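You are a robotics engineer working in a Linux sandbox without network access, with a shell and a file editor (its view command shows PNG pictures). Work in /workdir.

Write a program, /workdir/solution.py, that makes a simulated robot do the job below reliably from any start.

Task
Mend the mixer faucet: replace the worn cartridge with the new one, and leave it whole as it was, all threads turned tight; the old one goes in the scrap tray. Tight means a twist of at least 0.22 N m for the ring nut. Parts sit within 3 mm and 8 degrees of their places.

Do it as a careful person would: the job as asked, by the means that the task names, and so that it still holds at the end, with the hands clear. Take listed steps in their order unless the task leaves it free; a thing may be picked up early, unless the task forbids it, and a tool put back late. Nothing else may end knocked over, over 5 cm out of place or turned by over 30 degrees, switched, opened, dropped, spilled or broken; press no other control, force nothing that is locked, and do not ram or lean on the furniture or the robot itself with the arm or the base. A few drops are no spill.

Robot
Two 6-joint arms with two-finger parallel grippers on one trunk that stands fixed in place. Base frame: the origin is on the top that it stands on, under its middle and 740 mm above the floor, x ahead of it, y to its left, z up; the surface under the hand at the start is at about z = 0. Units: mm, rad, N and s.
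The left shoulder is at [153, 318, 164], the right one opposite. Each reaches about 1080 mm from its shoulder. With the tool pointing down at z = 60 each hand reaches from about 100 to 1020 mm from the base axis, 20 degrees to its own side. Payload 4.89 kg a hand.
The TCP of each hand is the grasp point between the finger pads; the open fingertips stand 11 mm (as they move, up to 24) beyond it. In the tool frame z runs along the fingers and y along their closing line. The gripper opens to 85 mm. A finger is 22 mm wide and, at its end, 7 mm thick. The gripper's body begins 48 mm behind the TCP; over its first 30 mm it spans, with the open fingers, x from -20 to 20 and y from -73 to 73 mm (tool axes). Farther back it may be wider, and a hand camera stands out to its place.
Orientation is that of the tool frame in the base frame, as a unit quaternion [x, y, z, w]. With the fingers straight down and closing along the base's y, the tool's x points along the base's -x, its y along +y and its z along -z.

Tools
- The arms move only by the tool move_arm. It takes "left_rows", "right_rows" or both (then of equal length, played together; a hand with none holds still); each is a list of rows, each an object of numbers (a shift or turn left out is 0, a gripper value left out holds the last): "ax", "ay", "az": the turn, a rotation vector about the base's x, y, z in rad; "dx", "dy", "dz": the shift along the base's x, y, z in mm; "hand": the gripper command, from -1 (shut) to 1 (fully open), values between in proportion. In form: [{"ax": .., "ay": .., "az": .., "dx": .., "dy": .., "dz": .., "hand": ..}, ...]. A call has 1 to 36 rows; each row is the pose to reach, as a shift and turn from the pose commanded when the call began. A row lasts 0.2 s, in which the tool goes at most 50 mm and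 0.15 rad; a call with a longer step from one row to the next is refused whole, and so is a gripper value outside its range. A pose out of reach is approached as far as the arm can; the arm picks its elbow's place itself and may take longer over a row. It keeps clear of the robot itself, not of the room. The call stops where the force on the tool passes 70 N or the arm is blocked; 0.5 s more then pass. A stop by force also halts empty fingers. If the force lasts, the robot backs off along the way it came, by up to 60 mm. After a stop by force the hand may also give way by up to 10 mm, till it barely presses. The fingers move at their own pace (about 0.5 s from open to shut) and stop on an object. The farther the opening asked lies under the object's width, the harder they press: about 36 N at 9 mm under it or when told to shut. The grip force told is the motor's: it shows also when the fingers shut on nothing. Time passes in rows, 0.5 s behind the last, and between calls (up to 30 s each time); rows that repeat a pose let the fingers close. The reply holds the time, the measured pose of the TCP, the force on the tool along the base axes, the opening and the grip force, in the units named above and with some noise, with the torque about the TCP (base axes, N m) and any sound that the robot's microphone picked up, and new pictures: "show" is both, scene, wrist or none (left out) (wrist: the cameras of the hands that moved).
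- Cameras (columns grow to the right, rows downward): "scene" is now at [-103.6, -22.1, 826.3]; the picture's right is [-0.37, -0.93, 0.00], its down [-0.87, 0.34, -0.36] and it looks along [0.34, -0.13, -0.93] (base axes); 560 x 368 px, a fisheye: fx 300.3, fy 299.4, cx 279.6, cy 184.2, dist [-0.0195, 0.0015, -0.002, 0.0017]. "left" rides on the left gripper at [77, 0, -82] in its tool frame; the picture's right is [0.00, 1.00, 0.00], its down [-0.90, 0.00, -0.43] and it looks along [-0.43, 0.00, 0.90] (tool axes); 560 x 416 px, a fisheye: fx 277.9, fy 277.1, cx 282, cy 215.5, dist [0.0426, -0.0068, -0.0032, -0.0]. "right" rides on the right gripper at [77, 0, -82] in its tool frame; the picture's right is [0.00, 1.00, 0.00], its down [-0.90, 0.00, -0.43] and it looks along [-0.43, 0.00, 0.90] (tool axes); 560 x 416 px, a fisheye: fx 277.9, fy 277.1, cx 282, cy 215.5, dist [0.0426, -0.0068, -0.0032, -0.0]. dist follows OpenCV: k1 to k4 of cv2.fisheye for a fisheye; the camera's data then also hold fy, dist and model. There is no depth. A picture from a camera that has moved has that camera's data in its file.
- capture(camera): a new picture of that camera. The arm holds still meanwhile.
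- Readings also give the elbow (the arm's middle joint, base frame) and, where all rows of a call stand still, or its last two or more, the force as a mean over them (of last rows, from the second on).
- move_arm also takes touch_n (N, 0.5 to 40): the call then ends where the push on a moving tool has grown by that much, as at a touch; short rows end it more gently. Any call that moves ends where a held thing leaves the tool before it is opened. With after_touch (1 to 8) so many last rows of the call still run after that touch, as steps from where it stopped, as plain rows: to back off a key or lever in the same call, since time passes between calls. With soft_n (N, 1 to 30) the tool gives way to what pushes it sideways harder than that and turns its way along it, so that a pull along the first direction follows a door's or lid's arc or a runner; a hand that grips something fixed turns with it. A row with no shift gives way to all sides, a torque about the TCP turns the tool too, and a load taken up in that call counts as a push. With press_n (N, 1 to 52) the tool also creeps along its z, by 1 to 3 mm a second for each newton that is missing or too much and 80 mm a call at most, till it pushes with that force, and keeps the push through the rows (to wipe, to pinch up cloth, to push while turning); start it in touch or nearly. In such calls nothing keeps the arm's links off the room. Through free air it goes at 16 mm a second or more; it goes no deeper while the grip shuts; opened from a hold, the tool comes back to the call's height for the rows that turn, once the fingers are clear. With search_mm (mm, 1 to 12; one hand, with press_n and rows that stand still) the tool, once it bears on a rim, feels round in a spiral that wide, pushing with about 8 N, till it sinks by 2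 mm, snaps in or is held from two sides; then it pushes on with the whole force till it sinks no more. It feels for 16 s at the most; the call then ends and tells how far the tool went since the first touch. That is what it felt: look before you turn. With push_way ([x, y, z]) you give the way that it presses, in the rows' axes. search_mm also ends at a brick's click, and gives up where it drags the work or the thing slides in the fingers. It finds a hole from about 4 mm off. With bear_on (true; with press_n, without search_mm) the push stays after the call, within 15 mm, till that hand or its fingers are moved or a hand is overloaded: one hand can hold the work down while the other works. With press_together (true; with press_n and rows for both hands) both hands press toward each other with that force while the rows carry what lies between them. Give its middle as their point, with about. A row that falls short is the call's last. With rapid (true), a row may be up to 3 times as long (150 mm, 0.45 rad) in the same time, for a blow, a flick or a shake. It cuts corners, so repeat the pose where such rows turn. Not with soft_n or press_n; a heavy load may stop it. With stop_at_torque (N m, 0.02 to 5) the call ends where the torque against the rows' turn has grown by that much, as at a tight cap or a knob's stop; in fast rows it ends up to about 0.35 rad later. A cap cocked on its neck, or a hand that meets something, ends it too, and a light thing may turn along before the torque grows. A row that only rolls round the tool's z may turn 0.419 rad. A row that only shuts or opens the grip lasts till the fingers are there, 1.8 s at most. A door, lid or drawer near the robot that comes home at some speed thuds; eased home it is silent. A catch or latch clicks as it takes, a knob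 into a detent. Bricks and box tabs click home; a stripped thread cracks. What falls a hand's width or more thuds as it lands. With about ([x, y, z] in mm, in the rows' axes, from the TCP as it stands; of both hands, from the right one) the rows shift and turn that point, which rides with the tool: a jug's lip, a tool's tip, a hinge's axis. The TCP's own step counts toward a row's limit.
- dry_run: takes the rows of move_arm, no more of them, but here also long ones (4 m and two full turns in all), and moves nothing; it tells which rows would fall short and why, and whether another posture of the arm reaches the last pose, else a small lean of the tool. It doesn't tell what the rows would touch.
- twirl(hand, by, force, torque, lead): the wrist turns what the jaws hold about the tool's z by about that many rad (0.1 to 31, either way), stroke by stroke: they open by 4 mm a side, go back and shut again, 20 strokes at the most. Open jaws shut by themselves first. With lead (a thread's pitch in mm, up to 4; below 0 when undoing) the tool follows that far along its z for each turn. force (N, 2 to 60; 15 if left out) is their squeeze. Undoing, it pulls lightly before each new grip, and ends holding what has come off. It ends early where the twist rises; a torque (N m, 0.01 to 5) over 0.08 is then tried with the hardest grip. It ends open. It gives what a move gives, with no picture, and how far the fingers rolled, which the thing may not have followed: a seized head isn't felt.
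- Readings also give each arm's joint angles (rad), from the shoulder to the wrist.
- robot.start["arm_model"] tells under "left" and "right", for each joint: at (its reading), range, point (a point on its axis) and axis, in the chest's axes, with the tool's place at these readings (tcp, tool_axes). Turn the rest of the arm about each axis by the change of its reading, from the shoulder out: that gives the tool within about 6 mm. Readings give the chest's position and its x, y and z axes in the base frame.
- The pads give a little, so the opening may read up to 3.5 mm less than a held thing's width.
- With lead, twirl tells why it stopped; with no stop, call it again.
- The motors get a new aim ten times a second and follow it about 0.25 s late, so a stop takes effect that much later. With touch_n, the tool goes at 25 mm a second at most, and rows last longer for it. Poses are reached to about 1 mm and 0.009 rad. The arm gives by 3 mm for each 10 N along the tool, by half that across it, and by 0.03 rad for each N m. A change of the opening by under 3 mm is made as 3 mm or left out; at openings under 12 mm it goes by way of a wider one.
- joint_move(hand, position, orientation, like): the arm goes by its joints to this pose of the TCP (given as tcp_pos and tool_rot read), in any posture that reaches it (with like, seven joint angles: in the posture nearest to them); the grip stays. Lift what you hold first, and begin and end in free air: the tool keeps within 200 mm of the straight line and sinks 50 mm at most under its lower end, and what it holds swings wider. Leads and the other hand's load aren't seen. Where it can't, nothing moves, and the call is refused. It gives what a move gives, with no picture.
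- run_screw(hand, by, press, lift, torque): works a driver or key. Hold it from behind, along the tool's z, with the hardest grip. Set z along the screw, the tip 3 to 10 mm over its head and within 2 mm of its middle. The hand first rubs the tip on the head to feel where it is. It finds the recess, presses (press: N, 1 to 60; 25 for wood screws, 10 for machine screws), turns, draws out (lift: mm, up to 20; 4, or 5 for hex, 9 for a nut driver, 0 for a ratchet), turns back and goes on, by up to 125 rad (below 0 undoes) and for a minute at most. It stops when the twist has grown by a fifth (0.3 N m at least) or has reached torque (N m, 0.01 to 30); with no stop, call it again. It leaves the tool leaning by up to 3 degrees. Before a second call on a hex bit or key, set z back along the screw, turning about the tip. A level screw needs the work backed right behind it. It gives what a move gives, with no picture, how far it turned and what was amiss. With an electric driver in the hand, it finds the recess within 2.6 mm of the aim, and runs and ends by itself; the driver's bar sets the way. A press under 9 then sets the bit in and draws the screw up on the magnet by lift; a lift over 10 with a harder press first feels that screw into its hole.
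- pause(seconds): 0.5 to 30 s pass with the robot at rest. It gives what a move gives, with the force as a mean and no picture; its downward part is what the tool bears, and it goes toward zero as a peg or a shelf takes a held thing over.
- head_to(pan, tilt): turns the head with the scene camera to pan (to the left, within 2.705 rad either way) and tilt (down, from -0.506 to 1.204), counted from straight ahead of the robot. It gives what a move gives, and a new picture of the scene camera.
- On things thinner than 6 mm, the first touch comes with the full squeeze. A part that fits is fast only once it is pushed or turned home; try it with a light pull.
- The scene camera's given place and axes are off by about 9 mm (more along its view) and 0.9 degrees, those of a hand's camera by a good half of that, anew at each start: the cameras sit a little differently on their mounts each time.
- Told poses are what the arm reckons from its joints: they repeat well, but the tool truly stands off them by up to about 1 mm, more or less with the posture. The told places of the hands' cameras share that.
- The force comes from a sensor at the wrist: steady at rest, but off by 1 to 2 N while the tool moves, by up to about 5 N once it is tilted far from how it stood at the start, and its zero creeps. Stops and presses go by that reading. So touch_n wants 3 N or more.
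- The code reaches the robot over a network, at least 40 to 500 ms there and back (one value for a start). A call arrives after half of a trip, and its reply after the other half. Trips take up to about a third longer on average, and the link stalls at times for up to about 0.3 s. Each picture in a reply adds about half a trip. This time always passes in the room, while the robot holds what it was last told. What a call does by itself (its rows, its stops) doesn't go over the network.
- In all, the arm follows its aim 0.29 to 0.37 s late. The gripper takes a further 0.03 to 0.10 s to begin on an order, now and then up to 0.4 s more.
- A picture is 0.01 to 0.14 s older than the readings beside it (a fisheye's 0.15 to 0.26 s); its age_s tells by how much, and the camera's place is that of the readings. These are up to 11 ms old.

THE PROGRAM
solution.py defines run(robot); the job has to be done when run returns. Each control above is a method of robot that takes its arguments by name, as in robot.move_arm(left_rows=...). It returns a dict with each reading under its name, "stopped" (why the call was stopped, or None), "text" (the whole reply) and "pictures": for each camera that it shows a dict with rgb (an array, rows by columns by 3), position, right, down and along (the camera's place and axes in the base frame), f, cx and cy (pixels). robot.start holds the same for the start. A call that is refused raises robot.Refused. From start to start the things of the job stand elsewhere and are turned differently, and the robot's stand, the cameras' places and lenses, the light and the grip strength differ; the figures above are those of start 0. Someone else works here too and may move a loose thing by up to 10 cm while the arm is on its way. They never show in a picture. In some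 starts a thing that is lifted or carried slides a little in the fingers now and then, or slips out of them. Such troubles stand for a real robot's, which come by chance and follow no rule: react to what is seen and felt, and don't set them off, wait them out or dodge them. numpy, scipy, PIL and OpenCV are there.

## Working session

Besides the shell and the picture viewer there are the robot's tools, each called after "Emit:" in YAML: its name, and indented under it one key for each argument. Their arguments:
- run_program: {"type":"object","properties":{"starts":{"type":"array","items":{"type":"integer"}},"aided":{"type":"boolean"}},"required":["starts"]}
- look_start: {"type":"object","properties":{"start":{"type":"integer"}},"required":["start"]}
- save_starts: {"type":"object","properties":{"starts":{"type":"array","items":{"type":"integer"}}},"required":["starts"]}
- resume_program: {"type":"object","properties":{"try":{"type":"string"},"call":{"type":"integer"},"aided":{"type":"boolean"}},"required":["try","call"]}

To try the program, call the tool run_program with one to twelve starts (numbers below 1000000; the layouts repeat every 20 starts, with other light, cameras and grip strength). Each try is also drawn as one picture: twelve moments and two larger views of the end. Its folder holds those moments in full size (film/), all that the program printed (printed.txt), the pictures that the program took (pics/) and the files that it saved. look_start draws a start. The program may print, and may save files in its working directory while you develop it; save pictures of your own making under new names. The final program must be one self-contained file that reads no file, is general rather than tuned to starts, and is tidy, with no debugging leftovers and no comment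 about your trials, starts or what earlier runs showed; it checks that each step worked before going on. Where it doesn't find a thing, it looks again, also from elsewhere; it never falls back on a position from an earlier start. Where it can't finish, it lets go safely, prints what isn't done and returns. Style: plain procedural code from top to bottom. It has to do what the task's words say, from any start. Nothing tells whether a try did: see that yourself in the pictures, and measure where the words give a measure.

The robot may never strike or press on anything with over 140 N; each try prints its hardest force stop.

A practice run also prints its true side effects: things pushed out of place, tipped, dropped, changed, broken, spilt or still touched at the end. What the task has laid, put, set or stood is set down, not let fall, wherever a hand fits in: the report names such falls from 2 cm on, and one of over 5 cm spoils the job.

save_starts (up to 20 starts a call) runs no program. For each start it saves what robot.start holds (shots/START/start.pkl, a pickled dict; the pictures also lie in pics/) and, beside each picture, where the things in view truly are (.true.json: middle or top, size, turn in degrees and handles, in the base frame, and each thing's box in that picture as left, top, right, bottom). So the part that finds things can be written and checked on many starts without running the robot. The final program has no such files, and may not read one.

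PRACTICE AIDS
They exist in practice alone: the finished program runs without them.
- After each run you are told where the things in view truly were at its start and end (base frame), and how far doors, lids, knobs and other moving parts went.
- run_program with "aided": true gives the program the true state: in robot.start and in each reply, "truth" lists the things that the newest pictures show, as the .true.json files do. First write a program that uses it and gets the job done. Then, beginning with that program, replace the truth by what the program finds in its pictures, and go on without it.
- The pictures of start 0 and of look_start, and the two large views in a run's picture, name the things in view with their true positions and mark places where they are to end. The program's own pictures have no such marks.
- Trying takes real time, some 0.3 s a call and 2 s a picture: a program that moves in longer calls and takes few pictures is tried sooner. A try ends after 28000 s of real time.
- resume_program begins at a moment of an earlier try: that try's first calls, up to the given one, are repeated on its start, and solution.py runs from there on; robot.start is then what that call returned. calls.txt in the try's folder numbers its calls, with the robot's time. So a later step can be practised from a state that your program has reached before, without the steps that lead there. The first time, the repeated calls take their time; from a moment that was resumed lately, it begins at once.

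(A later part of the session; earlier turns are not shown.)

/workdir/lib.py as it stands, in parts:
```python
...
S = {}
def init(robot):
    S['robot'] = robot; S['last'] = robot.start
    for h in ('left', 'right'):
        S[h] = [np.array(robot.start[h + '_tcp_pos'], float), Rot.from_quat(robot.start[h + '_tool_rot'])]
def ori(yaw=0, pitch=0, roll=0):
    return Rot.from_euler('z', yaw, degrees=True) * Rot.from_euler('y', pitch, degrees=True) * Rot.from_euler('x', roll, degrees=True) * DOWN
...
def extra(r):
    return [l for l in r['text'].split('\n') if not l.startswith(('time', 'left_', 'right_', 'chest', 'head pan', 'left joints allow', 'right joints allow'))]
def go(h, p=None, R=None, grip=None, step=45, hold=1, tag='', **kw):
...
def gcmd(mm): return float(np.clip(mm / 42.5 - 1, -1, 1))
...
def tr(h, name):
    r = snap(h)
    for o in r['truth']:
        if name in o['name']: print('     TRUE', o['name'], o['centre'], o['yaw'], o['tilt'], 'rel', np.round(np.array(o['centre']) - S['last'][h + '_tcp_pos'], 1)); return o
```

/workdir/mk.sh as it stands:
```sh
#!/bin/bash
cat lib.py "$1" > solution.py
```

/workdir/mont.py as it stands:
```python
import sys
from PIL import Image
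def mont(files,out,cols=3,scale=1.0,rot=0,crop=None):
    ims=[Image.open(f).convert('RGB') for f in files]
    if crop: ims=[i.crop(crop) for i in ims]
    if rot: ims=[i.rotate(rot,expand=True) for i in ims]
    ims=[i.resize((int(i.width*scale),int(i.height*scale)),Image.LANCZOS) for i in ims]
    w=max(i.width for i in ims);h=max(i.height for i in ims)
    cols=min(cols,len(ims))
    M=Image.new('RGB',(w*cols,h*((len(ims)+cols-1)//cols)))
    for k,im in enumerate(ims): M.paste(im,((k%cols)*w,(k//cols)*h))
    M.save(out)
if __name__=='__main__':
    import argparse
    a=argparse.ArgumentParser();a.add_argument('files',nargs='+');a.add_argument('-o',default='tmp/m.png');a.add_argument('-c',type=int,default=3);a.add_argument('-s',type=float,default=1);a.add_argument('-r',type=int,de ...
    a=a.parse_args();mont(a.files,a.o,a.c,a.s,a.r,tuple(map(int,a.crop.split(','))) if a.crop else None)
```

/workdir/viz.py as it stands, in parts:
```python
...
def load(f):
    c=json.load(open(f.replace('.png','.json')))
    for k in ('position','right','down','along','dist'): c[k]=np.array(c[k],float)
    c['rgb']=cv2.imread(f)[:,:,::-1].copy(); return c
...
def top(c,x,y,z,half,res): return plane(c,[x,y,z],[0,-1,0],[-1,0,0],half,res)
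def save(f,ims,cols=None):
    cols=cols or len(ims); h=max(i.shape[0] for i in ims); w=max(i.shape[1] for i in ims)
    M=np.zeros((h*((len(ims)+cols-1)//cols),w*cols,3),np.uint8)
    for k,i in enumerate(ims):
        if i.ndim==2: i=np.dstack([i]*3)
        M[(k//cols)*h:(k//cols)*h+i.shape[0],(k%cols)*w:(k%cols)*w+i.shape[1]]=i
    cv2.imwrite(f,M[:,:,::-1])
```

```bash
cd /workdir; cat > e10.py <<'EOF'
def run(robot):
    init(robot)
    h='right'
    X,Y=370,130
    go(h,[280,-100,220],ori(0),grip=gcmd(75))
    go(h,[280,-100,24],step=30)
    go(h,grip=-1,hold=0,tag='grip'); tr(h,'dome')
    go(h,[280,-100,220]); go(h,[X+1.5,Y,220]); go(h,[X+1.5,Y,160],step=20); tr(h,'dome')
    for z in (152,146,140,136,133,130,127,124,121,118,115):
        r=go(h,[X+1.5,Y,z],step=2,hold=1)
        if r['right_contact_force'][2]>30: break
    tr(h,'dome')
    go(h,[X,Y,r['right_tcp_pos'][2]]); go(h,[X,Y,r['right_tcp_pos'][2]+1.5],hold=2)
    go(h,grip=gcmd(75),hold=0); go(h,[X,Y,220]); tr(h,'dome')
    go(h,[480,-220,220],grip=gcmd(64)); go(h,[480,-220,23],step=30)
    go(h,grip=-1,hold=0,tag='grip'); tr(h,'lever')
    go(h,[480,-220,220]); go(h,[X+1.5,Y,220]); go(h,[X+1.5,Y,192],step=20); tr(h,'lever')
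    for z in (187,184,181,178,174,170,166,163,160):
        r=go(h,[X+1.5,Y,z],step=2,hold=1)
        if r['right_contact_force'][2]>15: break
    tr(h,'lever')
EOF
./mk.sh e10.py
```

```text
(no output)
```

Emit:
resume_program:
  try: "010_start4"
  call: 100
  aided: true

```text
start 4: the program ran to its end; ended at 234 s after 39 calls; force stops 0; side effects: mx lever is still touched; picture: runs/011_start4/film.png
truly, at the start (base frame, mm): new cartridge middle [194.0, 24.0, 36.0], turned -19.0 degrees; faucet lever middle [332.0, 130.0, 156.0], turned -90.0 degrees; faucet dome middle [370.0, 130.0, 124.0], turned -90.0 degrees; scrap top [400.0, -70.0, 4.0], turned -90.0 degrees; leaflet middle [677.0, 332.0, 133.0], turned -93.0 degrees; scrap tray middle [400.0, -70.0, 11.0], turned -90.0 degrees
truly, at the end (base frame, mm): new cartridge middle [194.0, 24.0, 36.0], turned -19.0 degrees; faucet lever middle [333.0, 130.0, 168.0], turned -90.0 degrees; ring nut middle [370.0, 130.0, 121.0], turned -18.0 degrees; faucet dome middle [370.0, 130.0, 124.0], turned -90.0 degrees; worn cartridge middle [370.0, 130.0, 126.0], turned -90.0 degrees; scrap top [400.0, -70.0, 4.0], turned -90.0 degrees; scrap tray middle [400.0, -70.0, 11.0], turned -90.0 degrees; leaflet middle [677.0, 332.0, 133.0], turned -93.0 degrees
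, 134.9] yaw -0.1 F [-10.1, -6.8, 18.7] T [-0.02, 0.0, -0.03] op 53.6 gf 41.5  ['heard: snap']
 t=199.8 right [370.5, 129.9, 133.9] yaw -0.1 F [-7.3, -6.4, 22.6] T [-0.16, 0.16, -0.04] op 53.6 gf 40.9  
 t=201.3 right [370.7, 129.9, 132.4] yaw -0.1 F [-7.6, -7.4, 26.0] T [-0.17, 0.14, 0.0] op 53.6 gf 40.9  
 t=202.8 right [371.9, 129.6, 127.1] yaw -0.1 F [-3.9, -6.2, 18.0] T [0.0, 0.08, 0.0] op 53.6 gf 40.6  
 t=204.2 right [371.9, 129.6, 127.0] yaw -0.1 F [-5.6, -7.5, 26.3] T [-0.02, 0.12, 0.0] op 53.6 gf 40.8  
     TRUE faucet dome [370.0, 130.0, 124.0] -90.0 0 rel [-1.9  0.4 -3. ]
 t=205.9 right [371.9, 129.6, 127.1] yaw -0.1 F [4.6, 0.8, -1.7] T [0.11, -0.07, 0.02] op 53.6 gf 40.7  
 t=207.3 right [371.8, 129.6, 127.1] yaw -0.1 F [6.2, -1.6, -5.7] T [0.13, -0.04, 0.04] op 53.6 gf 40.5  
 t=209.1 right [371.9, 129.6, 127.0] yaw -0.1 F [-0.2, -0.8, -1.0] T [0.11, -0.01, 0.0] op 75.7 gf 0.1  
 t=210.8 right [369.7, 130.2, 219.9] yaw -0.1 F [0.5, -1.8, -0.7] T [0.26, 0.09, -0.04] op 75.7 gf 0.1  
     TRUE faucet dome [370.0, 130.0, 124.0] -90.0 0 rel [  0.3  -0.2 -95.9]
 t=214.0 right [480.3, -220.3, 219.9] yaw -0.1 F [-0.4, -0.3, -0.5] T [0.04, -0.03, -0.01] op 64.9 gf 0.1  
 t=216.5 right [480.4, -219.9, 23.0] yaw -0.1 F [0.5, -0.4, -1.2] T [0.06, 0.11, -0.01] op 64.4 gf 0.0  
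grip t=218.5 right [480.3, -219.9, 23.2] yaw -0.1 F [-0.5, -1.1, -0.9] T [0.17, -0.04, 0.0] op 45.5 gf 40.4  
     TRUE faucet lever [443.0, -220.0, 13.0] -90.0 0 rel [-37.3  -0.1 -10.2]
 t=220.9 right [480.0, -220.2, 220.5] yaw -0.1 F [0.1, -1.4, -2.8] T [0.21, 0.02, -0.02] op 45.5 gf 40.1  
 t=223.9 right [370.7, 130.6, 220.2] yaw -0.1 F [-0.1, -1.0, -2.0] T [0.16, -0.03, -0.01] op 45.5 gf 40.5  
 t=225.3 right [371.1, 130.3, 192.2] yaw -0.1 F [-0.4, -0.6, -1.4] T [0.09, -0.03, -0.02] op 45.5 gf 40.6  
     TRUE faucet lever [334.0, 130.0, 181.0] -90.0 0 rel [-37.1  -0.3 -11.2]
 t=227.4 right [371.6, 130.1, 187.3] yaw -0.1 F [-0.5, -1.0, -2.5] T [0.14, -0.07, -0.01] op 45.5 gf 40.2  
 t=228.8 right [371.4, 130.1, 184.9] yaw -0.1 F [-1.4, -0.7, 0.3] T [0.13, -0.01, 0.0] op 45.5 gf 40.3  
 t=230.3 right [370.8, 130.2, 184.1] yaw -0.1 F [-3.6, -1.3, 5.1] T [0.09, 0.13, -0.02] op 45.5 gf 40.8  
 t=231.8 right [370.5, 130.3, 183.6] yaw -0.1 F [-4.4, -0.7, 11.4] T [0.04, 0.28, -0.02] op 45.5 gf 40.4  
 t=233.3 right [370.2, 130.3, 183.4] yaw -0.1 F [-6.0, -2.4, 20.0] T [-0.02, 0.35, -0.02] op 45.5 gf 40.8  
     TRUE faucet lever [333.0, 130.0, 171.0] -90.0 1 rel [-37.2  -0.3 -12.4]
```

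```bash
cd /workdir; R=$(ls -d runs/* | tail -1); head -24 $R/printed.txt | cut -c1-150; tail -1 $R/calls.txt
```

```text
 t=175.7 right [279.9, -99.6, 219.7] yaw -0.1 F [-0.3, -0.5, -0.2] T [0.07, -0.01, -0.01] op 75.7 gf 0.0  
 t=178.2 right [279.4, -99.8, 23.9] yaw -0.1 F [0.2, -0.1, -1.0] T [0.02, 0.06, 0.02] op 75.7 gf 0.0  
grip t=180.2 right [280.1, -99.9, 24.2] yaw -0.1 F [0.4, -0.3, -0.6] T [0.04, 0.05, 0.0] op 53.6 gf 40.5  
     TRUE faucet dome [280.0, -100.0, 19.0] -90.0 0 rel [-0.1 -0.1 -5.2]
 t=182.6 right [280.0, -99.7, 220.0] yaw -0.1 F [-0.2, -0.3, -1.0] T [0.03, -0.02, -0.03] op 53.6 gf 41.2  
 t=184.9 right [371.2, 130.2, 220.3] yaw -0.1 F [0.0, -0.8, -0.5] T [0.11, 0.0, -0.02] op 53.6 gf 40.5  
 t=186.6 right [371.4, 130.0, 160.3] yaw -0.1 F [-0.9, -0.6, -0.6] T [0.07, -0.09, 0.0] op 53.6 gf 40.6  
     TRUE faucet dome [372.0, 130.0, 149.0] -90.0 1 rel [  0.6   0.  -11.3]
 t=188.9 right [370.7, 130.1, 152.7] yaw -0.1 F [-3.8, -2.4, 1.5] T [-0.01, 0.14, 0.01] op 53.6 gf 40.5  
 t=190.6 right [370.6, 130.2, 146.6] yaw -0.1 F [-3.6, -1.8, 0.7] T [0.07, 0.05, -0.02] op 53.6 gf 40.9  
 t=192.2 right [370.4, 129.7, 140.2] yaw -0.1 F [-3.9, -2.6, 0.8] T [0.12, 0.07, 0.02] op 53.6 gf 41.1  
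 t=193.7 right [370.3, 129.9, 137.0] yaw -0.1 F [-4.3, -1.8, 1.4] T [0.01, -0.02, -0.01] op 53.6 gf 41.5  
 t=195.2 right [370.2, 130.0, 136.3] yaw -0.1 F [-5.2, -3.7, 7.8] T [0.09, -0.02, 0.0] op 53.6 gf 41.0  
 t=196.7 right [370.1, 130.1, 136.0] yaw -0.1 F [-6.8, -4.5, 13.0] T [0.01, -0.11, 0.01] op 53.6 gf 40.8  
 t=198.2 right [370.1, 129.7, 134.9] yaw -0.1 F [-10.1, -6.8, 18.7] T [-0.02, 0.0, -0.03] op 53.6 gf 41.5  ['heard: snap']
 t=199.8 right [370.5, 129.9, 133.9] yaw -0.1 F [-7.3, -6.4, 22.6] T [-0.16, 0.16, -0.04] op 53.6 gf 40.9  
 t=201.3 right [370.7, 129.9, 132.4] yaw -0.1 F [-7.6, -7.4, 26.0] T [-0.17, 0.14, 0.0] op 53.6 gf 40.9  
 t=202.8 right [371.9, 129.6, 127.1] yaw -0.1 F [-3.9, -6.2, 18.0] T [0.0, 0.08, 0.0] op 53.6 gf 40.6  
 t=204.2 right [371.9, 129.6, 127.0] yaw -0.1 F [-5.6, -7.5, 26.3] T [-0.02, 0.12, 0.0] op 53.6 gf 40.8  
     TRUE faucet dome [370.0, 130.0, 124.0] -90.0 0 rel [-1.9  0.4 -3. ]
 t=205.9 right [371.9, 129.6, 127.1] yaw -0.1 F [4.6, 0.8, -1.7] T [0.11, -0.07, 0.02] op 53.6 gf 40.7  
 t=207.3 right [371.8, 129.6, 127.1] yaw -0.1 F [6.2, -1.6, -5.7] T [0.13, -0.04, 0.04] op 53.6 gf 40.5  
 t=209.1 right [371.9, 129.6, 127.0] yaw -0.1 F [-0.2, -0.8, -1.0] T [0.11, -0.01, 0.0] op 75.7 gf 0.1  
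 t=210.8 right [369.7, 130.2, 219.9] yaw -0.1 F [0.5, -1.8, -0.7] T [0.26, 0.09, -0.04] op 75.7 gf 0.1  
139 233.6 s capture
```

```bash
cd /workdir; sed -n 130,134p runs/011_start4/calls.txt; cat > e11.py <<'EOF'
def run(robot):
    init(robot)
    h='right'
    X,Y=370,130
    for off,kw in (((1.5,0),dict(press_n=10,soft_n=2)),((1.5,0),dict(press_n=12,search_mm=4)),((0,0),dict(press_n=10)),((-2,2),dict(press_n=12,search_mm=4))):
        print('----',off,kw)
        go(h,[X+off[0],Y+off[1],190],ori(0),step=10); tr(h,'lever')
        try:
            r=go(h,hold=15,tag='press',**kw); print(extra(r)); tr(h,'lever')
        except robot.Refused as e: print('refused',e)
        p=S[h][0]
        go(h,[p[0],p[1],195],step=5)
EOF
./mk.sh e11.py
```

```text
130 220.9 s move_arm
131 223.9 s move_arm
132 225.3 s move_arm
133 225.6 s capture
134 227.4 s move_arm
```

Emit:
resume_program:
  try: "011_start4"
  call: 133
  aided: true

```text
start 4: the program ran to its end; ended at 268 s after 20 calls; force stops 0; side effects: mx lever is still touched; picture: runs/012_start4/film.png
truly, at the start (base frame, mm): new cartridge middle [194.0, 24.0, 36.0], turned -19.0 degrees; faucet lever middle [332.0, 130.0, 156.0], turned -90.0 degrees; faucet dome middle [370.0, 130.0, 124.0], turned -90.0 degrees; scrap top [400.0, -70.0, 4.0], turned -90.0 degrees; leaflet middle [677.0, 332.0, 133.0], turned -93.0 degrees; scrap tray middle [400.0, -70.0, 11.0], turned -90.0 degrees
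truly, at the end (base frame, mm): new cartridge middle [194.0, 24.0, 36.0], turned -19.0 degrees; faucet lever middle [332.0, 130.0, 183.0], turned -90.0 degrees; ring nut middle [370.0, 130.0, 121.0], turned -18.0 degrees; faucet dome middle [370.0, 130.0, 124.0], turned -90.0 degrees; worn cartridge middle [370.0, 130.0, 126.0], turned -90.0 degrees; scrap top [400.0, -70.0, 4.0], turned -90.0 degrees; scrap tray middle [400.0, -70.0, 11.0], turned -90.0 degrees; leaflet middle [677.0, 332.0, 133.0], turned -93.0 degrees
, 130.0, 157.0] -90.0 2 rel [-38.2   0.4 -12.6]
 t=234.4 right [369.7, 129.4, 190.0] yaw -0.1 F [-0.9, -0.5, -2.0] T [0.08, -0.13, -0.02] op 45.5 gf 40.6  
---- (1.5, 0) {'press_n': 12, 'search_mm': 4}
 t=235.8 right [370.3, 129.5, 184.9] yaw -0.1 F [-0.7, -1.0, -2.5] T [0.14, -0.09, -0.02] op 45.5 gf 40.6  
     TRUE faucet lever [333.0, 130.0, 172.0] -90.0 3 rel [-37.3   0.5 -12.9]
press t=249.0 right [369.9, 130.0, 169.3] yaw -0.9 F [-0.9, -1.4, 0.2] T [0.07, -0.06, -0.01] op 45.5 gf 40.5 STOP ['the right tool went since the first touch: [0.1, 0.2, -0.1]', 'stopped in row 16 (right hand): it sank and bears again, or is held from two sides; the commanded pose is now the measured one']
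['the right tool went since the first touch: [0.1, 0.2, -0.1]', 'stopped in row 16 (right hand): it sank and bears again, or is held from two sides; the commanded pose is now the measured one']
     TRUE faucet lever [332.0, 131.0, 157.0] -91.0 2 rel [-37.9   1.  -12.3]
 t=251.6 right [370.0, 129.8, 195.5] yaw -0.9 F [-0.2, -0.4, -2.1] T [0.07, -0.02, -0.02] op 45.5 gf 40.8  
---- (0, 0) {'press_n': 10}
 t=252.9 right [369.6, 129.8, 189.7] yaw 0.1 F [-0.7, -0.3, -1.3] T [0.06, -0.13, 0.0] op 45.5 gf 40.4  
     TRUE faucet lever [332.0, 130.0, 177.0] -90.0 3 rel [-37.6   0.2 -12.7]
press t=257.4 right [369.9, 130.0, 169.5] yaw -0.1 F [-2.1, -1.9, 8.7] T [-0.1, 0.14, -0.08] op 45.5 gf 41.2  
[]
     TRUE faucet lever [332.0, 130.0, 157.0] -90.0 2 rel [-37.9   0.  -12.5]
 t=260.0 right [369.7, 129.9, 190.5] yaw 0.1 F [-0.8, -0.7, -1.8] T [0.1, -0.1, -0.03] op 45.5 gf 41.0  
---- (-2, 2) {'press_n': 12, 'search_mm': 4}
 t=261.3 right [368.1, 132.3, 185.5] yaw 0.1 F [-0.6, -0.5, -1.5] T [0.07, -0.07, -0.01] op 45.5 gf 41.0  
     TRUE faucet lever [331.0, 132.0, 172.0] -90.0 3 rel [-37.1  -0.3 -13.5]
press t=265.8 right [369.8, 130.0, 170.6] yaw -0.2 F [0.8, -0.4, -6.3] T [0.14, 0.13, 0.04] op 45.5 gf 40.7 STOP ['the right tool went since the first touch: [1.5, -1.4, -14.1]', 'stopped in row 16 (right hand): it sank and bears again, or is held from two sides; the commanded pose is now the measured one']
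['the right tool went since the first touch: [1.5, -1.4, -14.1]', 'stopped in row 16 (right hand): it sank and bears again, or is held from two sides; the commanded pose is now the measured one']
     TRUE faucet lever [332.0, 130.0, 157.0] -90.0 3 rel [-37.8   0.  -13.6]
 t=268.2 right [369.7, 130.3, 196.5] yaw -0.2 F [-1.1, 0.1, -1.6] T [-0.02, -0.14, -0.03] op 45.5 gf 40.4
```

```bash
cd /workdir
python3 - <<'EOF'
from viz import *
fs=['runs/002_start4/pics/017_right.png','runs/002_start4/pics/019_right.png','runs/005_start4/pics/146_right.png']
save('tmp/a.png',[top(load(f),370,130,18,110,0.4) for f in fs]+[top(load(f),370,130,166,33,0.12) for f in fs[:2]],3)
EOF
```

```text
(no output)
```

View /workdir/tmp/a.png

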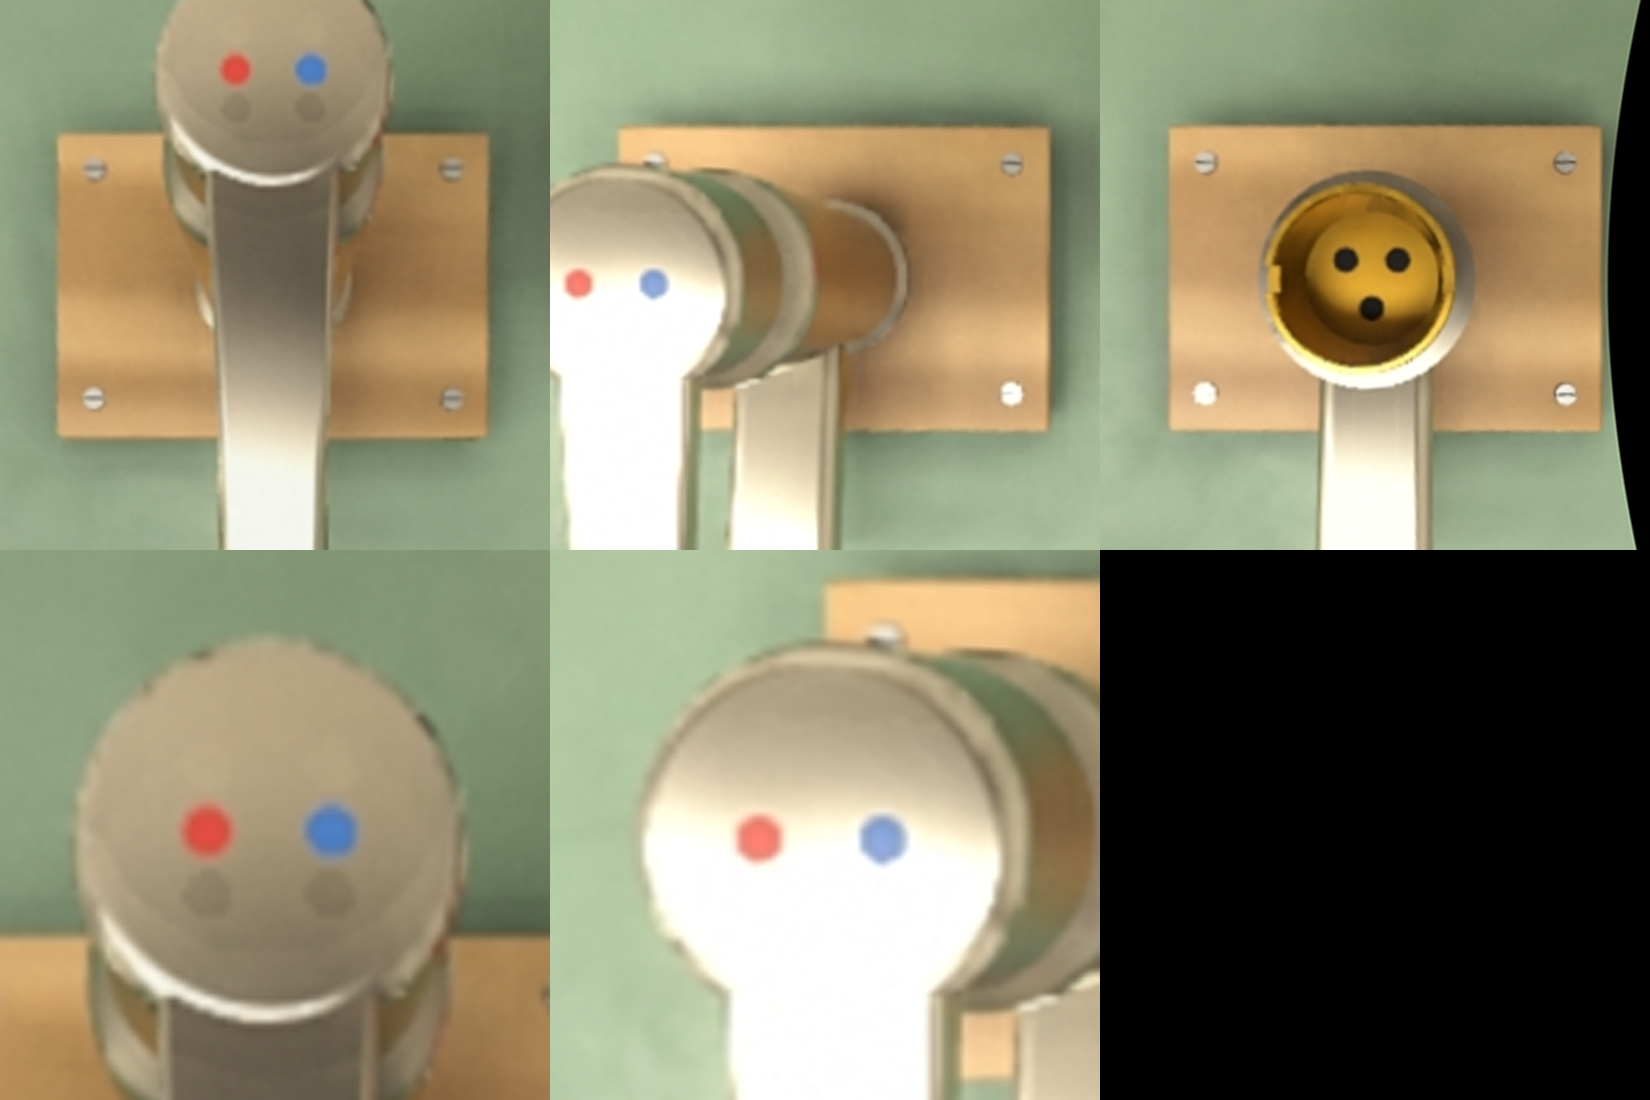

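```bash
cd /workdir; mkdir -p src; cat > src/base.py <<'EOF'
import math

import cv2
import numpy as np
from scipy import ndimage
from scipy.optimize import least_squares
from scipy.spatial.transform import Rotation

DOWN = Rotation.from_quat([0.0, 1.0, 0.0, 0.0])
STATE = {}


def orientation(yaw, tilt):
    return Rotation.from_euler("ZY", [yaw, tilt]) * DOWN


def near_angle(angle, reference, period=2 * math.pi):
    return angle + period * round((reference - angle) / period)


def command(name, **arguments):
    reply = getattr(STATE["robot"], name)(**arguments)
    if "right_tcp_pos" in reply:
        STATE["reply"] = reply
    return reply


def reading(name):
    return np.array(STATE["reply"]["right_" + name], float)


def here():
    """The measured pose of the working hand: x, y, z, yaw, tilt."""
    axes = Rotation.from_quat(reading("tool_rot")).as_matrix()
    joints = reading("joint angles")
    yaw = near_angle(math.atan2(-axes[0, 1], axes[1, 1]), joints[0] - joints[6])
    tilt = math.atan2(-(axes[0, 2] * math.cos(yaw) + axes[1, 2] * math.sin(yaw)), -axes[2, 2])
    return np.array([*reading("tcp_pos"), yaw, tilt])


def row(shift=(0, 0, 0), turn=(0, 0, 0), opening=None):
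    values = dict(zip(("dx", "dy", "dz", "ax", "ay", "az"), map(float, (*shift, *turn))))
    if opening is not None:
        values["hand"] = float(np.clip(opening / 42.5 - 1, -1, 1))
    return values


def between(first, second, step, turn_step):
    change = np.subtract(second, first)
    count = max(1, math.ceil(np.linalg.norm(change[:3]) / step), math.ceil(np.linalg.norm(change[3:]) / turn_step))
    return [first + change * k / count for k in range(1, count + 1)]


def rows_through(poses, opening=None):
    origin, back = reading("tcp_pos"), Rotation.from_quat(reading("tool_rot")).inv()
    rows, last = [], np.zeros(3)
    for pose in poses:
        turn = (orientation(pose[3], pose[4]) * back).as_rotvec()
        other = turn * (1 - 2 * math.pi / max(np.linalg.norm(turn), 1e-9))
        last = min((turn, other), key=lambda v: np.linalg.norm(v - last))
        rows.append(row(pose[:3] - origin, last, opening))
    return rows


def move(*waypoints, opening=None, step=45.0, rest=1, **options):
    poses, last = [], here()
    for point in waypoints:
        poses += between(last, np.array(point, float), step, 0.135)
        last = poses[-1]
    poses += [last] * rest
    while poses:
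        count = 36 if len(poses) <= 36 else 30
        reply = command("move_arm", right_rows=rows_through(poses[:count], opening), **options)
        if reply["stopped"] or "out of reach" in reply["text"]:
            return False
        poses = poses[count:]
    return True


def reachable(*waypoints):
    poses, last = [], here()
    for point in waypoints:
        poses += between(last, np.array(point, float), 400.0, 1.0)
        last = poses[-1]
    reply = command("dry_run", right_rows=rows_through(poses))
    STATE["dry"] = reply["text"]
    return "fall short" not in reply["text"]
EOF
cat > e12.py <<'EOF'
def run(robot):
    STATE.update(robot=robot, reply=robot.start)
    T={o['name']:o for o in robot.start['truth']}
    X,Y,_=T['faucet dome']['centre']; cx,cy,_=T['new cartridge']['centre']
    p=np.array(robot.start['left_tcp_pos']); d=np.array([450,600,450])-p
    n=int(np.linalg.norm(d)/45)+1
    command('move_arm',left_rows=[row(d*k/n) for k in range(1,n+1)])
    def snap(tag):
        r=command('capture',camera='right'); print(tag,np.round(here(),2), [k for k in r if k.startswith('right')][:2])
    for p in ([240,-170,420,0,0],[240,130,420,0,0]):
        print(move(p,rest=2,opening=85)); snap('survey')
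    for yaw,off in ((0,0),(math.pi/2,50),(math.pi,0)):
        print(move([X+off*math.cos(yaw),Y+off*math.sin(yaw),240,yaw,0],rest=2)); snap('cal')
    for yaw in (0,-0.8,0.8,-1.57,1.57,2.3,3.14):
        p=[cx+77*math.cos(yaw),cy+77*math.sin(yaw),215,yaw,0]
        if reachable(p):
            print(move(p,rest=2)); snap('cart'); break
        print(yaw,STATE['dry'])
    if cy<-250 or cx<60:
        for tilt in (-0.35,0.35,-0.6,0.6,-0.85,0.85):
            out=''
            for yaw in range(-120,241,30):
                y=math.radians(yaw)
                if reachable([330,-60,260,y,tilt],[cx,cy,220,y,tilt],[cx,cy,58,y,tilt]): out+=' %d'%yaw
            print('tilt',tilt,out)
EOF
cat src/base.py e12.py > solution.py
```

```text
(no output)
```

Emit:
run_program:
  starts: [0,2,3,5,7,9,10,13,15,17,18,19]
  aided: true

```text
start 0: the program ran to its end; ended at 25 s after 14 calls; force stops 0; side effects: none; picture: runs/013_start0/film.png
truly, at the start (base frame, mm): new cartridge middle [98.0, 8.0, 36.0], turned -36.0 degrees; faucet lever middle [232.0, 180.0, 156.0], turned -90.0 degrees; faucet dome middle [270.0, 180.0, 124.0], turned -90.0 degrees; scrap top [300.0, -20.0, 4.0], turned -90.0 degrees; scrap tray middle [300.0, -20.0, 11.0], turned -90.0 degrees; leaflet middle [556.0, 459.0, 133.0], turned -99.0 degrees
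truly, at the end (base frame, mm): new cartridge middle [98.0, 8.0, 36.0], turned -36.0 degrees; faucet lever middle [232.0, 180.0, 156.0], turned -90.0 degrees; faucet dome middle [270.0, 180.0, 124.0], turned -90.0 degrees; scrap top [300.0, -20.0, 4.0], turned -90.0 degrees; scrap tray middle [300.0, -20.0, 11.0], turned -90.0 degrees; leaflet middle [556.0, 459.0, 133.0], turned -99.0 degrees
True
survey [ 239.9 -169.3  420.5   -0.     0. ] []
True
survey [240.2 129.5 419.6  -0.    0. ] []
True
cal [2.703e+02 1.803e+02 2.400e+02 1.000e-02 0.000e+00] []
True
cal [269.9  229.8  240.5    1.57  -0.  ] []
True
cal [270.2  179.7  239.7    3.15  -0.  ] []
True
cart [174.7   8.1 215.1   0.    0. ] []

start 2: the program ran to its end; ended at 24 s after 14 calls; force stops 0; side effects: none; picture: runs/013_start2/film.png
truly, at the start (base frame, mm): new cartridge middle [84.0, -15.0, 36.0], turned 176.0 degrees; faucet lever middle [232.0, 80.0, 156.0], turned -90.0 degrees; faucet dome middle [270.0, 80.0, 124.0], turned -90.0 degrees; scrap top [300.0, -120.0, 4.0], turned -90.0 degrees; leaflet middle [487.0, 216.0, 133.0], turned -70.0 degrees; scrap tray middle [300.0, -120.0, 11.0], turned -90.0 degrees
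truly, at the end (base frame, mm): new cartridge middle [84.0, -15.0, 36.0], turned 176.0 degrees; faucet lever middle [232.0, 80.0, 156.0], turned -90.0 degrees; faucet dome middle [270.0, 80.0, 124.0], turned -90.0 degrees; scrap top [300.0, -120.0, 4.0], turned -90.0 degrees; scrap tray middle [300.0, -120.0, 11.0], turned -90.0 degrees; leaflet middle [487.0, 216.0, 133.0], turned -70.0 degrees
True
survey [ 240.  -170.3  419.8    0.    -0. ] []
True
survey [239.5 130.3 419.4   0.   -0. ] []
True
cal [270.8  79.4 240.7   0.    0. ] []
True
cal [269.9  130.3  239.5    1.57   0.  ] []
True
cal [269.6   80.2  240.3    3.14  -0.  ] []
True
cart [160.8 -15.3 214.9   0.    0. ] []

start 3: the program ran to its end; ended at 24 s after 14 calls; force stops 0; side effects: none; picture: runs/013_start3/film.png
truly, at the start (base frame, mm): new cartridge middle [107.0, -103.0, 36.0], turned 100.0 degrees; faucet lever middle [332.0, 80.0, 156.0], turned -90.0 degrees; faucet dome middle [370.0, 80.0, 124.0], turned -90.0 degrees; scrap top [226.0, 47.0, 4.0], turned -97.0 degrees; leaflet middle [656.0, 310.0, 133.0], turned -86.0 degrees
truly, at the end (base frame, mm): new cartridge middle [107.0, -103.0, 36.0], turned 100.0 degrees; faucet lever middle [332.0, 80.0, 156.0], turned -90.0 degrees; faucet dome middle [370.0, 80.0, 124.0], turned -90.0 degrees; scrap top [226.0, 47.0, 4.0], turned -97.0 degrees; scrap tray middle [226.0, 47.0, 11.0], turned -97.0 degrees
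True
survey [ 239.9 -170.4  420.     0.    -0. ] []
True
survey [240.2 130.2 419.5   0.   -0. ] []
True
cal [370.1  80.5 240.4   0.   -0. ] []
True
cal [370.2  129.5  240.2    1.57   0.  ] []
True
cal [ 3.693e+02  8.040e+01  2.394e+02  3.140e+00 -1.000e-02] []
True
cart [ 184.3 -103.3  215.4   -0.     0. ] []

start 5: the program ran to its end; ended at 28 s after 14 calls; force stops 0; side effects: none; picture: runs/013_start5/film.png
truly, at the start (base frame, mm): new cartridge middle [300.0, -124.0, 36.0], turned 176.0 degrees; faucet lever middle [332.0, 30.0, 156.0], turned -90.0 degrees; faucet dome middle [370.0, 30.0, 124.0], turned -90.0 degrees; scrap top [400.0, -170.0, 4.0], turned -90.0 degrees; leaflet middle [604.0, 166.0, 133.0], turned -79.0 degrees; scrap tray middle [400.0, -170.0, 11.0], turned -90.0 degrees
truly, at the end (base frame, mm): new cartridge middle [300.0, -124.0, 36.0], turned 176.0 degrees; faucet lever middle [332.0, 30.0, 156.0], turned -90.0 degrees; faucet dome middle [370.0, 30.0, 124.0], turned -90.0 degrees; scrap top [400.0, -170.0, 4.0], turned -90.0 degrees; scrap tray middle [400.0, -170.0, 11.0], turned -90.0 degrees; leaflet middle [604.0, 166.0, 133.0], turned -79.0 degrees
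True
survey [ 239.6 -170.3  420.2   -0.    -0. ] []
True
survey [240.3 130.2 419.1  -0.   -0. ] []
True
cal [ 3.702e+02  3.010e+01  2.402e+02  1.000e-02 -0.000e+00] []
True
cal [369.2   80.2  240.7    1.56  -0.  ] []
True
cal [370.3   29.6  239.3    3.15  -0.  ] []
True
cart [ 377.3 -123.8  215.7    0.     0. ] []

start 7: the program ran to its end; ended at 23 s after 14 calls; force stops 0; side effects: none; picture: runs/013_start7/film.png
truly, at the start (base frame, mm): new cartridge middle [87.0, -36.0, 36.0], turned -24.0 degrees; faucet lever middle [232.0, 80.0, 156.0], turned -90.0 degrees; faucet dome middle [270.0, 80.0, 124.0], turned -90.0 degrees; scrap top [278.0, -90.0, 4.0], turned 45.0 degrees; leaflet middle [537.0, 353.0, 133.0], turned -97.0 degrees; scrap tray middle [278.0, -90.0, 11.0], turned 45.0 degrees
truly, at the end (base frame, mm): new cartridge middle [87.0, -36.0, 36.0], turned -24.0 degrees; faucet lever middle [232.0, 80.0, 156.0], turned -90.0 degrees; faucet dome middle [270.0, 80.0, 124.0], turned -90.0 degrees; scrap top [278.0, -90.0, 4.0], turned 45.0 degrees; scrap tray middle [278.0, -90.0, 11.0], turned 45.0 degrees
True
survey [ 239.8 -170.   419.8    0.    -0. ] []
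True
survey [239.8 129.9 420.1  -0.   -0. ] []
True
cal [270.4  80.1 240.3   0.   -0. ] []
True
cal [269.7  129.9  240.1    1.57   0.  ] []
True
cal [269.9   80.1  239.9    3.14  -0.  ] []
True
cart [164.2 -35.8 214.9   0.   -0. ] []

start 9: the program ran to its end; ended at 24 s after 14 calls; force stops 0; side effects: none; picture: runs/013_start9/film.png
truly, at the start (base frame, mm): new cartridge middle [261.0, -1.0, 36.0], turned 153.0 degrees; faucet lever middle [332.0, 80.0, 156.0], turned -90.0 degrees; faucet dome middle [370.0, 80.0, 124.0], turned -90.0 degrees; scrap top [331.0, -161.0, 4.0], turned 64.0 degrees; leaflet middle [602.0, 161.0, 133.0], turned -89.0 degrees; scrap tray middle [331.0, -161.0, 11.0], turned 64.0 degrees
truly, at the end (base frame, mm): new cartridge middle [261.0, -1.0, 36.0], turned 153.0 degrees; faucet lever middle [332.0, 80.0, 156.0], turned -90.0 degrees; faucet dome middle [370.0, 80.0, 124.0], turned -90.0 degrees; scrap top [331.0, -161.0, 4.0], turned 64.0 degrees; scrap tray middle [331.0, -161.0, 11.0], turned 64.0 degrees; leaflet middle [602.0, 161.0, 133.0], turned -89.0 degrees
True
survey [ 240.1 -170.   419.6    0.    -0. ] []
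True
survey [239.7 130.  419.7   0.    0. ] []
True
cal [369.9  80.  240.1   0.   -0. ] []
True
cal [369.9  130.2  240.1    1.57  -0.  ] []
True
cal [370.2   80.   240.3    3.14  -0.  ] []
True
cart [338.1  -1.1 215.2   0.    0. ] []

start 10: the program ran to its end; ended at 23 s after 14 calls; force stops 0; side effects: none; picture: runs/013_start10/film.png
truly, at the start (base frame, mm): new cartridge middle [254.0, -77.0, 36.0], turned 133.0 degrees; faucet lever middle [282.0, 180.0, 156.0], turned -90.0 degrees; faucet dome middle [320.0, 180.0, 124.0], turned -90.0 degrees; scrap top [228.0, 28.0, 4.0], turned -179.0 degrees; leaflet middle [543.0, 437.0, 133.0], turned -71.0 degrees; scrap tray middle [228.0, 28.0, 11.0], turned -179.0 degrees
truly, at the end (base frame, mm): new cartridge middle [254.0, -77.0, 36.0], turned 133.0 degrees; faucet lever middle [282.0, 180.0, 156.0], turned -90.0 degrees; faucet dome middle [320.0, 180.0, 124.0], turned -90.0 degrees; scrap top [228.0, 28.0, 4.0], turned -179.0 degrees; scrap tray middle [228.0, 28.0, 11.0], turned -179.0 degrees; leaflet middle [543.0, 437.0, 133.0], turned -71.0 degrees
True
survey [ 239.9 -169.9  419.9    0.    -0. ] []
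True
survey [239.5 130.  419.9   0.   -0. ] []
True
cal [320.5 179.7 240.5   0.   -0. ] []
True
cal [319.7  230.6  240.1    1.57   0.  ] []
True
cal [320.4  179.8  239.9    3.14  -0.  ] []
True
cart [ 3.306e+02 -7.690e+01  2.149e+02  1.000e-02  1.000e-02] []

start 13: the program ran to its end; ended at 25 s after 14 calls; force stops 0; side effects: none; picture: runs/013_start13/film.png
truly, at the start (base frame, mm): new cartridge middle [101.0, 96.0, 36.0], turned -119.0 degrees; faucet lever middle [182.0, 30.0, 156.0], turned -90.0 degrees; faucet dome middle [220.0, 30.0, 124.0], turned -90.0 degrees; scrap top [250.0, -170.0, 4.0], turned -90.0 degrees; leaflet middle [422.0, 207.0, 133.0], turned -94.0 degrees
truly, at the end (base frame, mm): new cartridge middle [101.0, 96.0, 36.0], turned -119.0 degrees; faucet lever middle [182.0, 30.0, 156.0], turned -90.0 degrees; faucet dome middle [220.0, 30.0, 124.0], turned -90.0 degrees; scrap top [250.0, -170.0, 4.0], turned -90.0 degrees; leaflet middle [422.0, 207.0, 133.0], turned -94.0 degrees; scrap tray middle [250.0, -170.0, 11.0], turned -90.0 degrees
True
survey [ 240.  -169.9  419.8    0.    -0. ] []
True
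survey [239.5 129.2 420.1   0.   -0. ] []
True
cal [219.8  30.5 240.7   0.   -0. ] []
True
cal [2.199e+02 8.010e+01 2.401e+02 1.570e+00 1.000e-02] []
True
cal [220.5   30.1  239.2    3.14  -0.  ] []
True
cart [178.6  95.6 215.3   0.   -0. ] []

start 15: the program ran to its end; ended at 29 s after 14 calls; force stops 0; side effects: none; picture: runs/013_start15/film.png
truly, at the start (base frame, mm): new cartridge middle [262.0, -183.0, 36.0], turned -95.0 degrees; faucet lever middle [332.0, 30.0, 156.0], turned -90.0 degrees; faucet dome middle [370.0, 30.0, 124.0], turned -90.0 degrees; scrap top [223.0, -18.0, 4.0], turned -140.0 degrees; leaflet middle [664.0, 213.0, 133.0], turned -82.0 degrees
truly, at the end (base frame, mm): new cartridge middle [262.0, -183.0, 36.0], turned -95.0 degrees; faucet lever middle [332.0, 30.0, 156.0], turned -90.0 degrees; faucet dome middle [370.0, 30.0, 124.0], turned -90.0 degrees; scrap top [223.0, -18.0, 4.0], turned -140.0 degrees; scrap tray middle [223.0, -18.0, 11.0], turned -140.0 degrees
True
survey [ 240.1 -170.7  419.7   -0.    -0. ] []
True
survey [240.  130.8 419.8  -0.   -0. ] []
True
cal [ 3.702e+02  2.930e+01  2.404e+02  1.000e-02 -0.000e+00] []
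True
cal [369.7   80.4  239.7    1.57   0.  ] []
True
cal [370.    29.8  240.4    3.14  -0.  ] []
True
cart [ 339.1 -183.2  215.2    0.    -0. ] []

start 17: the program ran to its end; ended at 38 s after 93 calls; force stops 0; side effects: none; picture: runs/013_start17/film.png
truly, at the start (base frame, mm): new cartridge middle [54.0, 127.0, 36.0], turned -110.0 degrees; faucet lever middle [182.0, 180.0, 156.0], turned -90.0 degrees; faucet dome middle [220.0, 180.0, 124.0], turned -90.0 degrees; scrap top [177.0, -11.0, 4.0], turned -85.0 degrees; leaflet middle [461.0, 480.0, 133.0], turned -99.0 degrees
truly, at the end (base frame, mm): new cartridge middle [54.0, 127.0, 36.0], turned -110.0 degrees; faucet lever middle [182.0, 180.0, 156.0], turned -90.0 degrees; faucet dome middle [220.0, 180.0, 124.0], turned -90.0 degrees; scrap top [177.0, -11.0, 4.0], turned -85.0 degrees; scrap tray middle [177.0, -11.0, 11.0], turned -85.0 degrees; leaflet middle [461.0, 480.0, 133.0], turned -99.0 degrees
True
survey [ 240.  -169.5  419.1    0.    -0. ] []
True
survey [240.  129.3 420.1   0.   -0. ] []
True
cal [220.3 180.5 240.5   0.   -0. ] []
False
cal [219.7  188.9  240.3    0.29  -0.  ] []
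True
cal [220.7  180.5  240.2    3.14  -0.  ] []
0 right hand would fall short: row 1, 2, 3, 4 (row 1: the arm would meet the other arm; short by 5.0 mm and 0.14 rad; another posture of the arm reaches the last pose)
True
cart [107.1   71.8  215.1   -0.79   0.  ] []
tilt -0.35  -60 90 120 150 180
tilt 0.35  -90 -60 -30 0 120
tilt -0.6  -30 90 120 150 180 210
tilt 0.6  -90 -60 -30 0 30 150
tilt -0.85  -30 90 120 150 180
tilt 0.85  -90 -60 -30 0 150

start 18: the program ran to its end; ended at 39 s after 92 calls; force stops 0; side effects: none; picture: runs/013_start18/film.png
truly, at the start (base frame, mm): new cartridge middle [154.0, -267.0, 36.0], turned -119.0 degrees; faucet lever middle [282.0, -20.0, 156.0], turned -90.0 degrees; faucet dome middle [320.0, -20.0, 124.0], turned -90.0 degrees; scrap top [350.0, -220.0, 4.0], turned -90.0 degrees; leaflet middle [571.0, 81.0, 133.0], turned -75.0 degrees
truly, at the end (base frame, mm): new cartridge middle [154.0, -267.0, 36.0], turned -119.0 degrees; faucet lever middle [282.0, -20.0, 156.0], turned -90.0 degrees; faucet dome middle [320.0, -20.0, 124.0], turned -90.0 degrees; scrap top [350.0, -220.0, 4.0], turned -90.0 degrees; scrap tray middle [350.0, -220.0, 11.0], turned -90.0 degrees
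True
survey [ 239.4 -170.2  419.8    0.    -0. ] []
True
survey [240.1 130.1 420.   -0.    0. ] []
True
cal [320.4 -20.5 240.1  -0.   -0. ] []
True
cal [320.3   30.3  240.3    1.57   0.  ] []
True
cal [320.2  -19.5  240.     3.15  -0.  ] []
True
cart [ 230.4 -266.9  214.5   -0.    -0. ] []
tilt -0.35  -120 -90 -60
tilt 0.35  60 90 120
tilt -0.6  -120 -90 -60 180
tilt 0.6  30 60 90 120
tilt -0.85  -120 -90 -60
tilt 0.85  0 30 60 90 120

start 19: the program ran to its end; ended at 26 s after 14 calls; force stops 0; side effects: none; picture: runs/013_start19/film.png
truly, at the start (base frame, mm): new cartridge middle [64.0, -89.0, 36.0], turned -57.0 degrees; faucet lever middle [232.0, 80.0, 156.0], turned -90.0 degrees; faucet dome middle [270.0, 80.0, 124.0], turned -90.0 degrees; scrap top [300.0, -120.0, 4.0], turned -90.0 degrees; leaflet middle [534.0, 354.0, 133.0], turned -82.0 degrees; scrap tray middle [300.0, -120.0, 11.0], turned -90.0 degrees
truly, at the end (base frame, mm): new cartridge middle [64.0, -89.0, 36.0], turned -57.0 degrees; faucet lever middle [232.0, 80.0, 156.0], turned -90.0 degrees; faucet dome middle [270.0, 80.0, 124.0], turned -90.0 degrees; scrap top [300.0, -120.0, 4.0], turned -90.0 degrees; scrap tray middle [300.0, -120.0, 11.0], turned -90.0 degrees
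True
survey [ 239.7 -170.3  420.2    0.    -0. ] []
True
survey [239.3 130.3 419.6   0.   -0. ] []
True
cal [270.3  80.1 240.1   0.    0. ] []
True
cal [270.5  130.2  240.1    1.57  -0.  ] []
True
cal [270.3   79.5  240.3    3.14  -0.  ] []
True
cart [ 1.407e+02 -8.870e+01  2.151e+02 -0.000e+00  1.000e-02] []
```

```bash
cd /workdir; ls runs; cat runs/*_start17/printed.txt runs/*_start18/printed.txt | cut -c1-220
```

```text
002_start4
003_start4
004_start4
005_start4
006_start4
007_start4
008_start4
009_start4
010_start4
011_start4
012_start4
013_start0
013_start10
013_start13
013_start15
013_start17
013_start18
013_start19
013_start2
013_start3
013_start5
013_start7
013_start9
True
survey [ 240.  -169.5  419.1    0.    -0. ] []
True
survey [240.  129.3 420.1   0.   -0. ] []
True
cal [220.3 180.5 240.5   0.   -0. ] []
False
cal [219.7  188.9  240.3    0.29  -0.  ] []
True
cal [220.7  180.5  240.2    3.14  -0.  ] []
0 right hand would fall short: row 1, 2, 3, 4 (row 1: the arm would meet the other arm; short by 5.0 mm and 0.14 rad; another posture of the arm reaches the last pose)
True
cart [107.1   71.8  215.1   -0.79   0.  ] []
tilt -0.35  -60 90 120 150 180
tilt 0.35  -90 -60 -30 0 120
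tilt -0.6  -30 90 120 150 180 210
tilt 0.6  -90 -60 -30 0 30 150
tilt -0.85  -30 90 120 150 180
tilt 0.85  -90 -60 -30 0 150
True
survey [ 239.4 -170.2  419.8    0.    -0. ] []
True
survey [240.1 130.1 420.   -0.    0. ] []
True
cal [320.4 -20.5 240.1  -0.   -0. ] []
True
cal [320.3   30.3  240.3    1.57   0.  ] []
True
cal [320.2  -19.5  240.     3.15  -0.  ] []
True
cart [ 230.4 -266.9  214.5   -0.    -0. ] []
tilt -0.35  -120 -90 -60
tilt 0.35  60 90 120
tilt -0.6  -120 -90 -60 180
tilt 0.6  30 60 90 120
tilt -0.85  -120 -90 -60
tilt 0.85  0 30 60 90 120
```

```bash
cd /workdir; python3 - <<'EOF'
from viz import *
import glob
ims=[]
for s in (2,13,17,18):
    fs=sorted(glob.glob(f'runs/013_start{s}/pics/*_right.png'))[1:]
    ims+=[cv2.resize(load(f)['rgb'][::-1,::-1],None,fx=.75,fy=.75,interpolation=cv2.INTER_AREA) for f in (fs[0],fs[1],fs[4],fs[5])]
save('tmp/a.png',ims,4)
EOF
```

```text
(no output)
```

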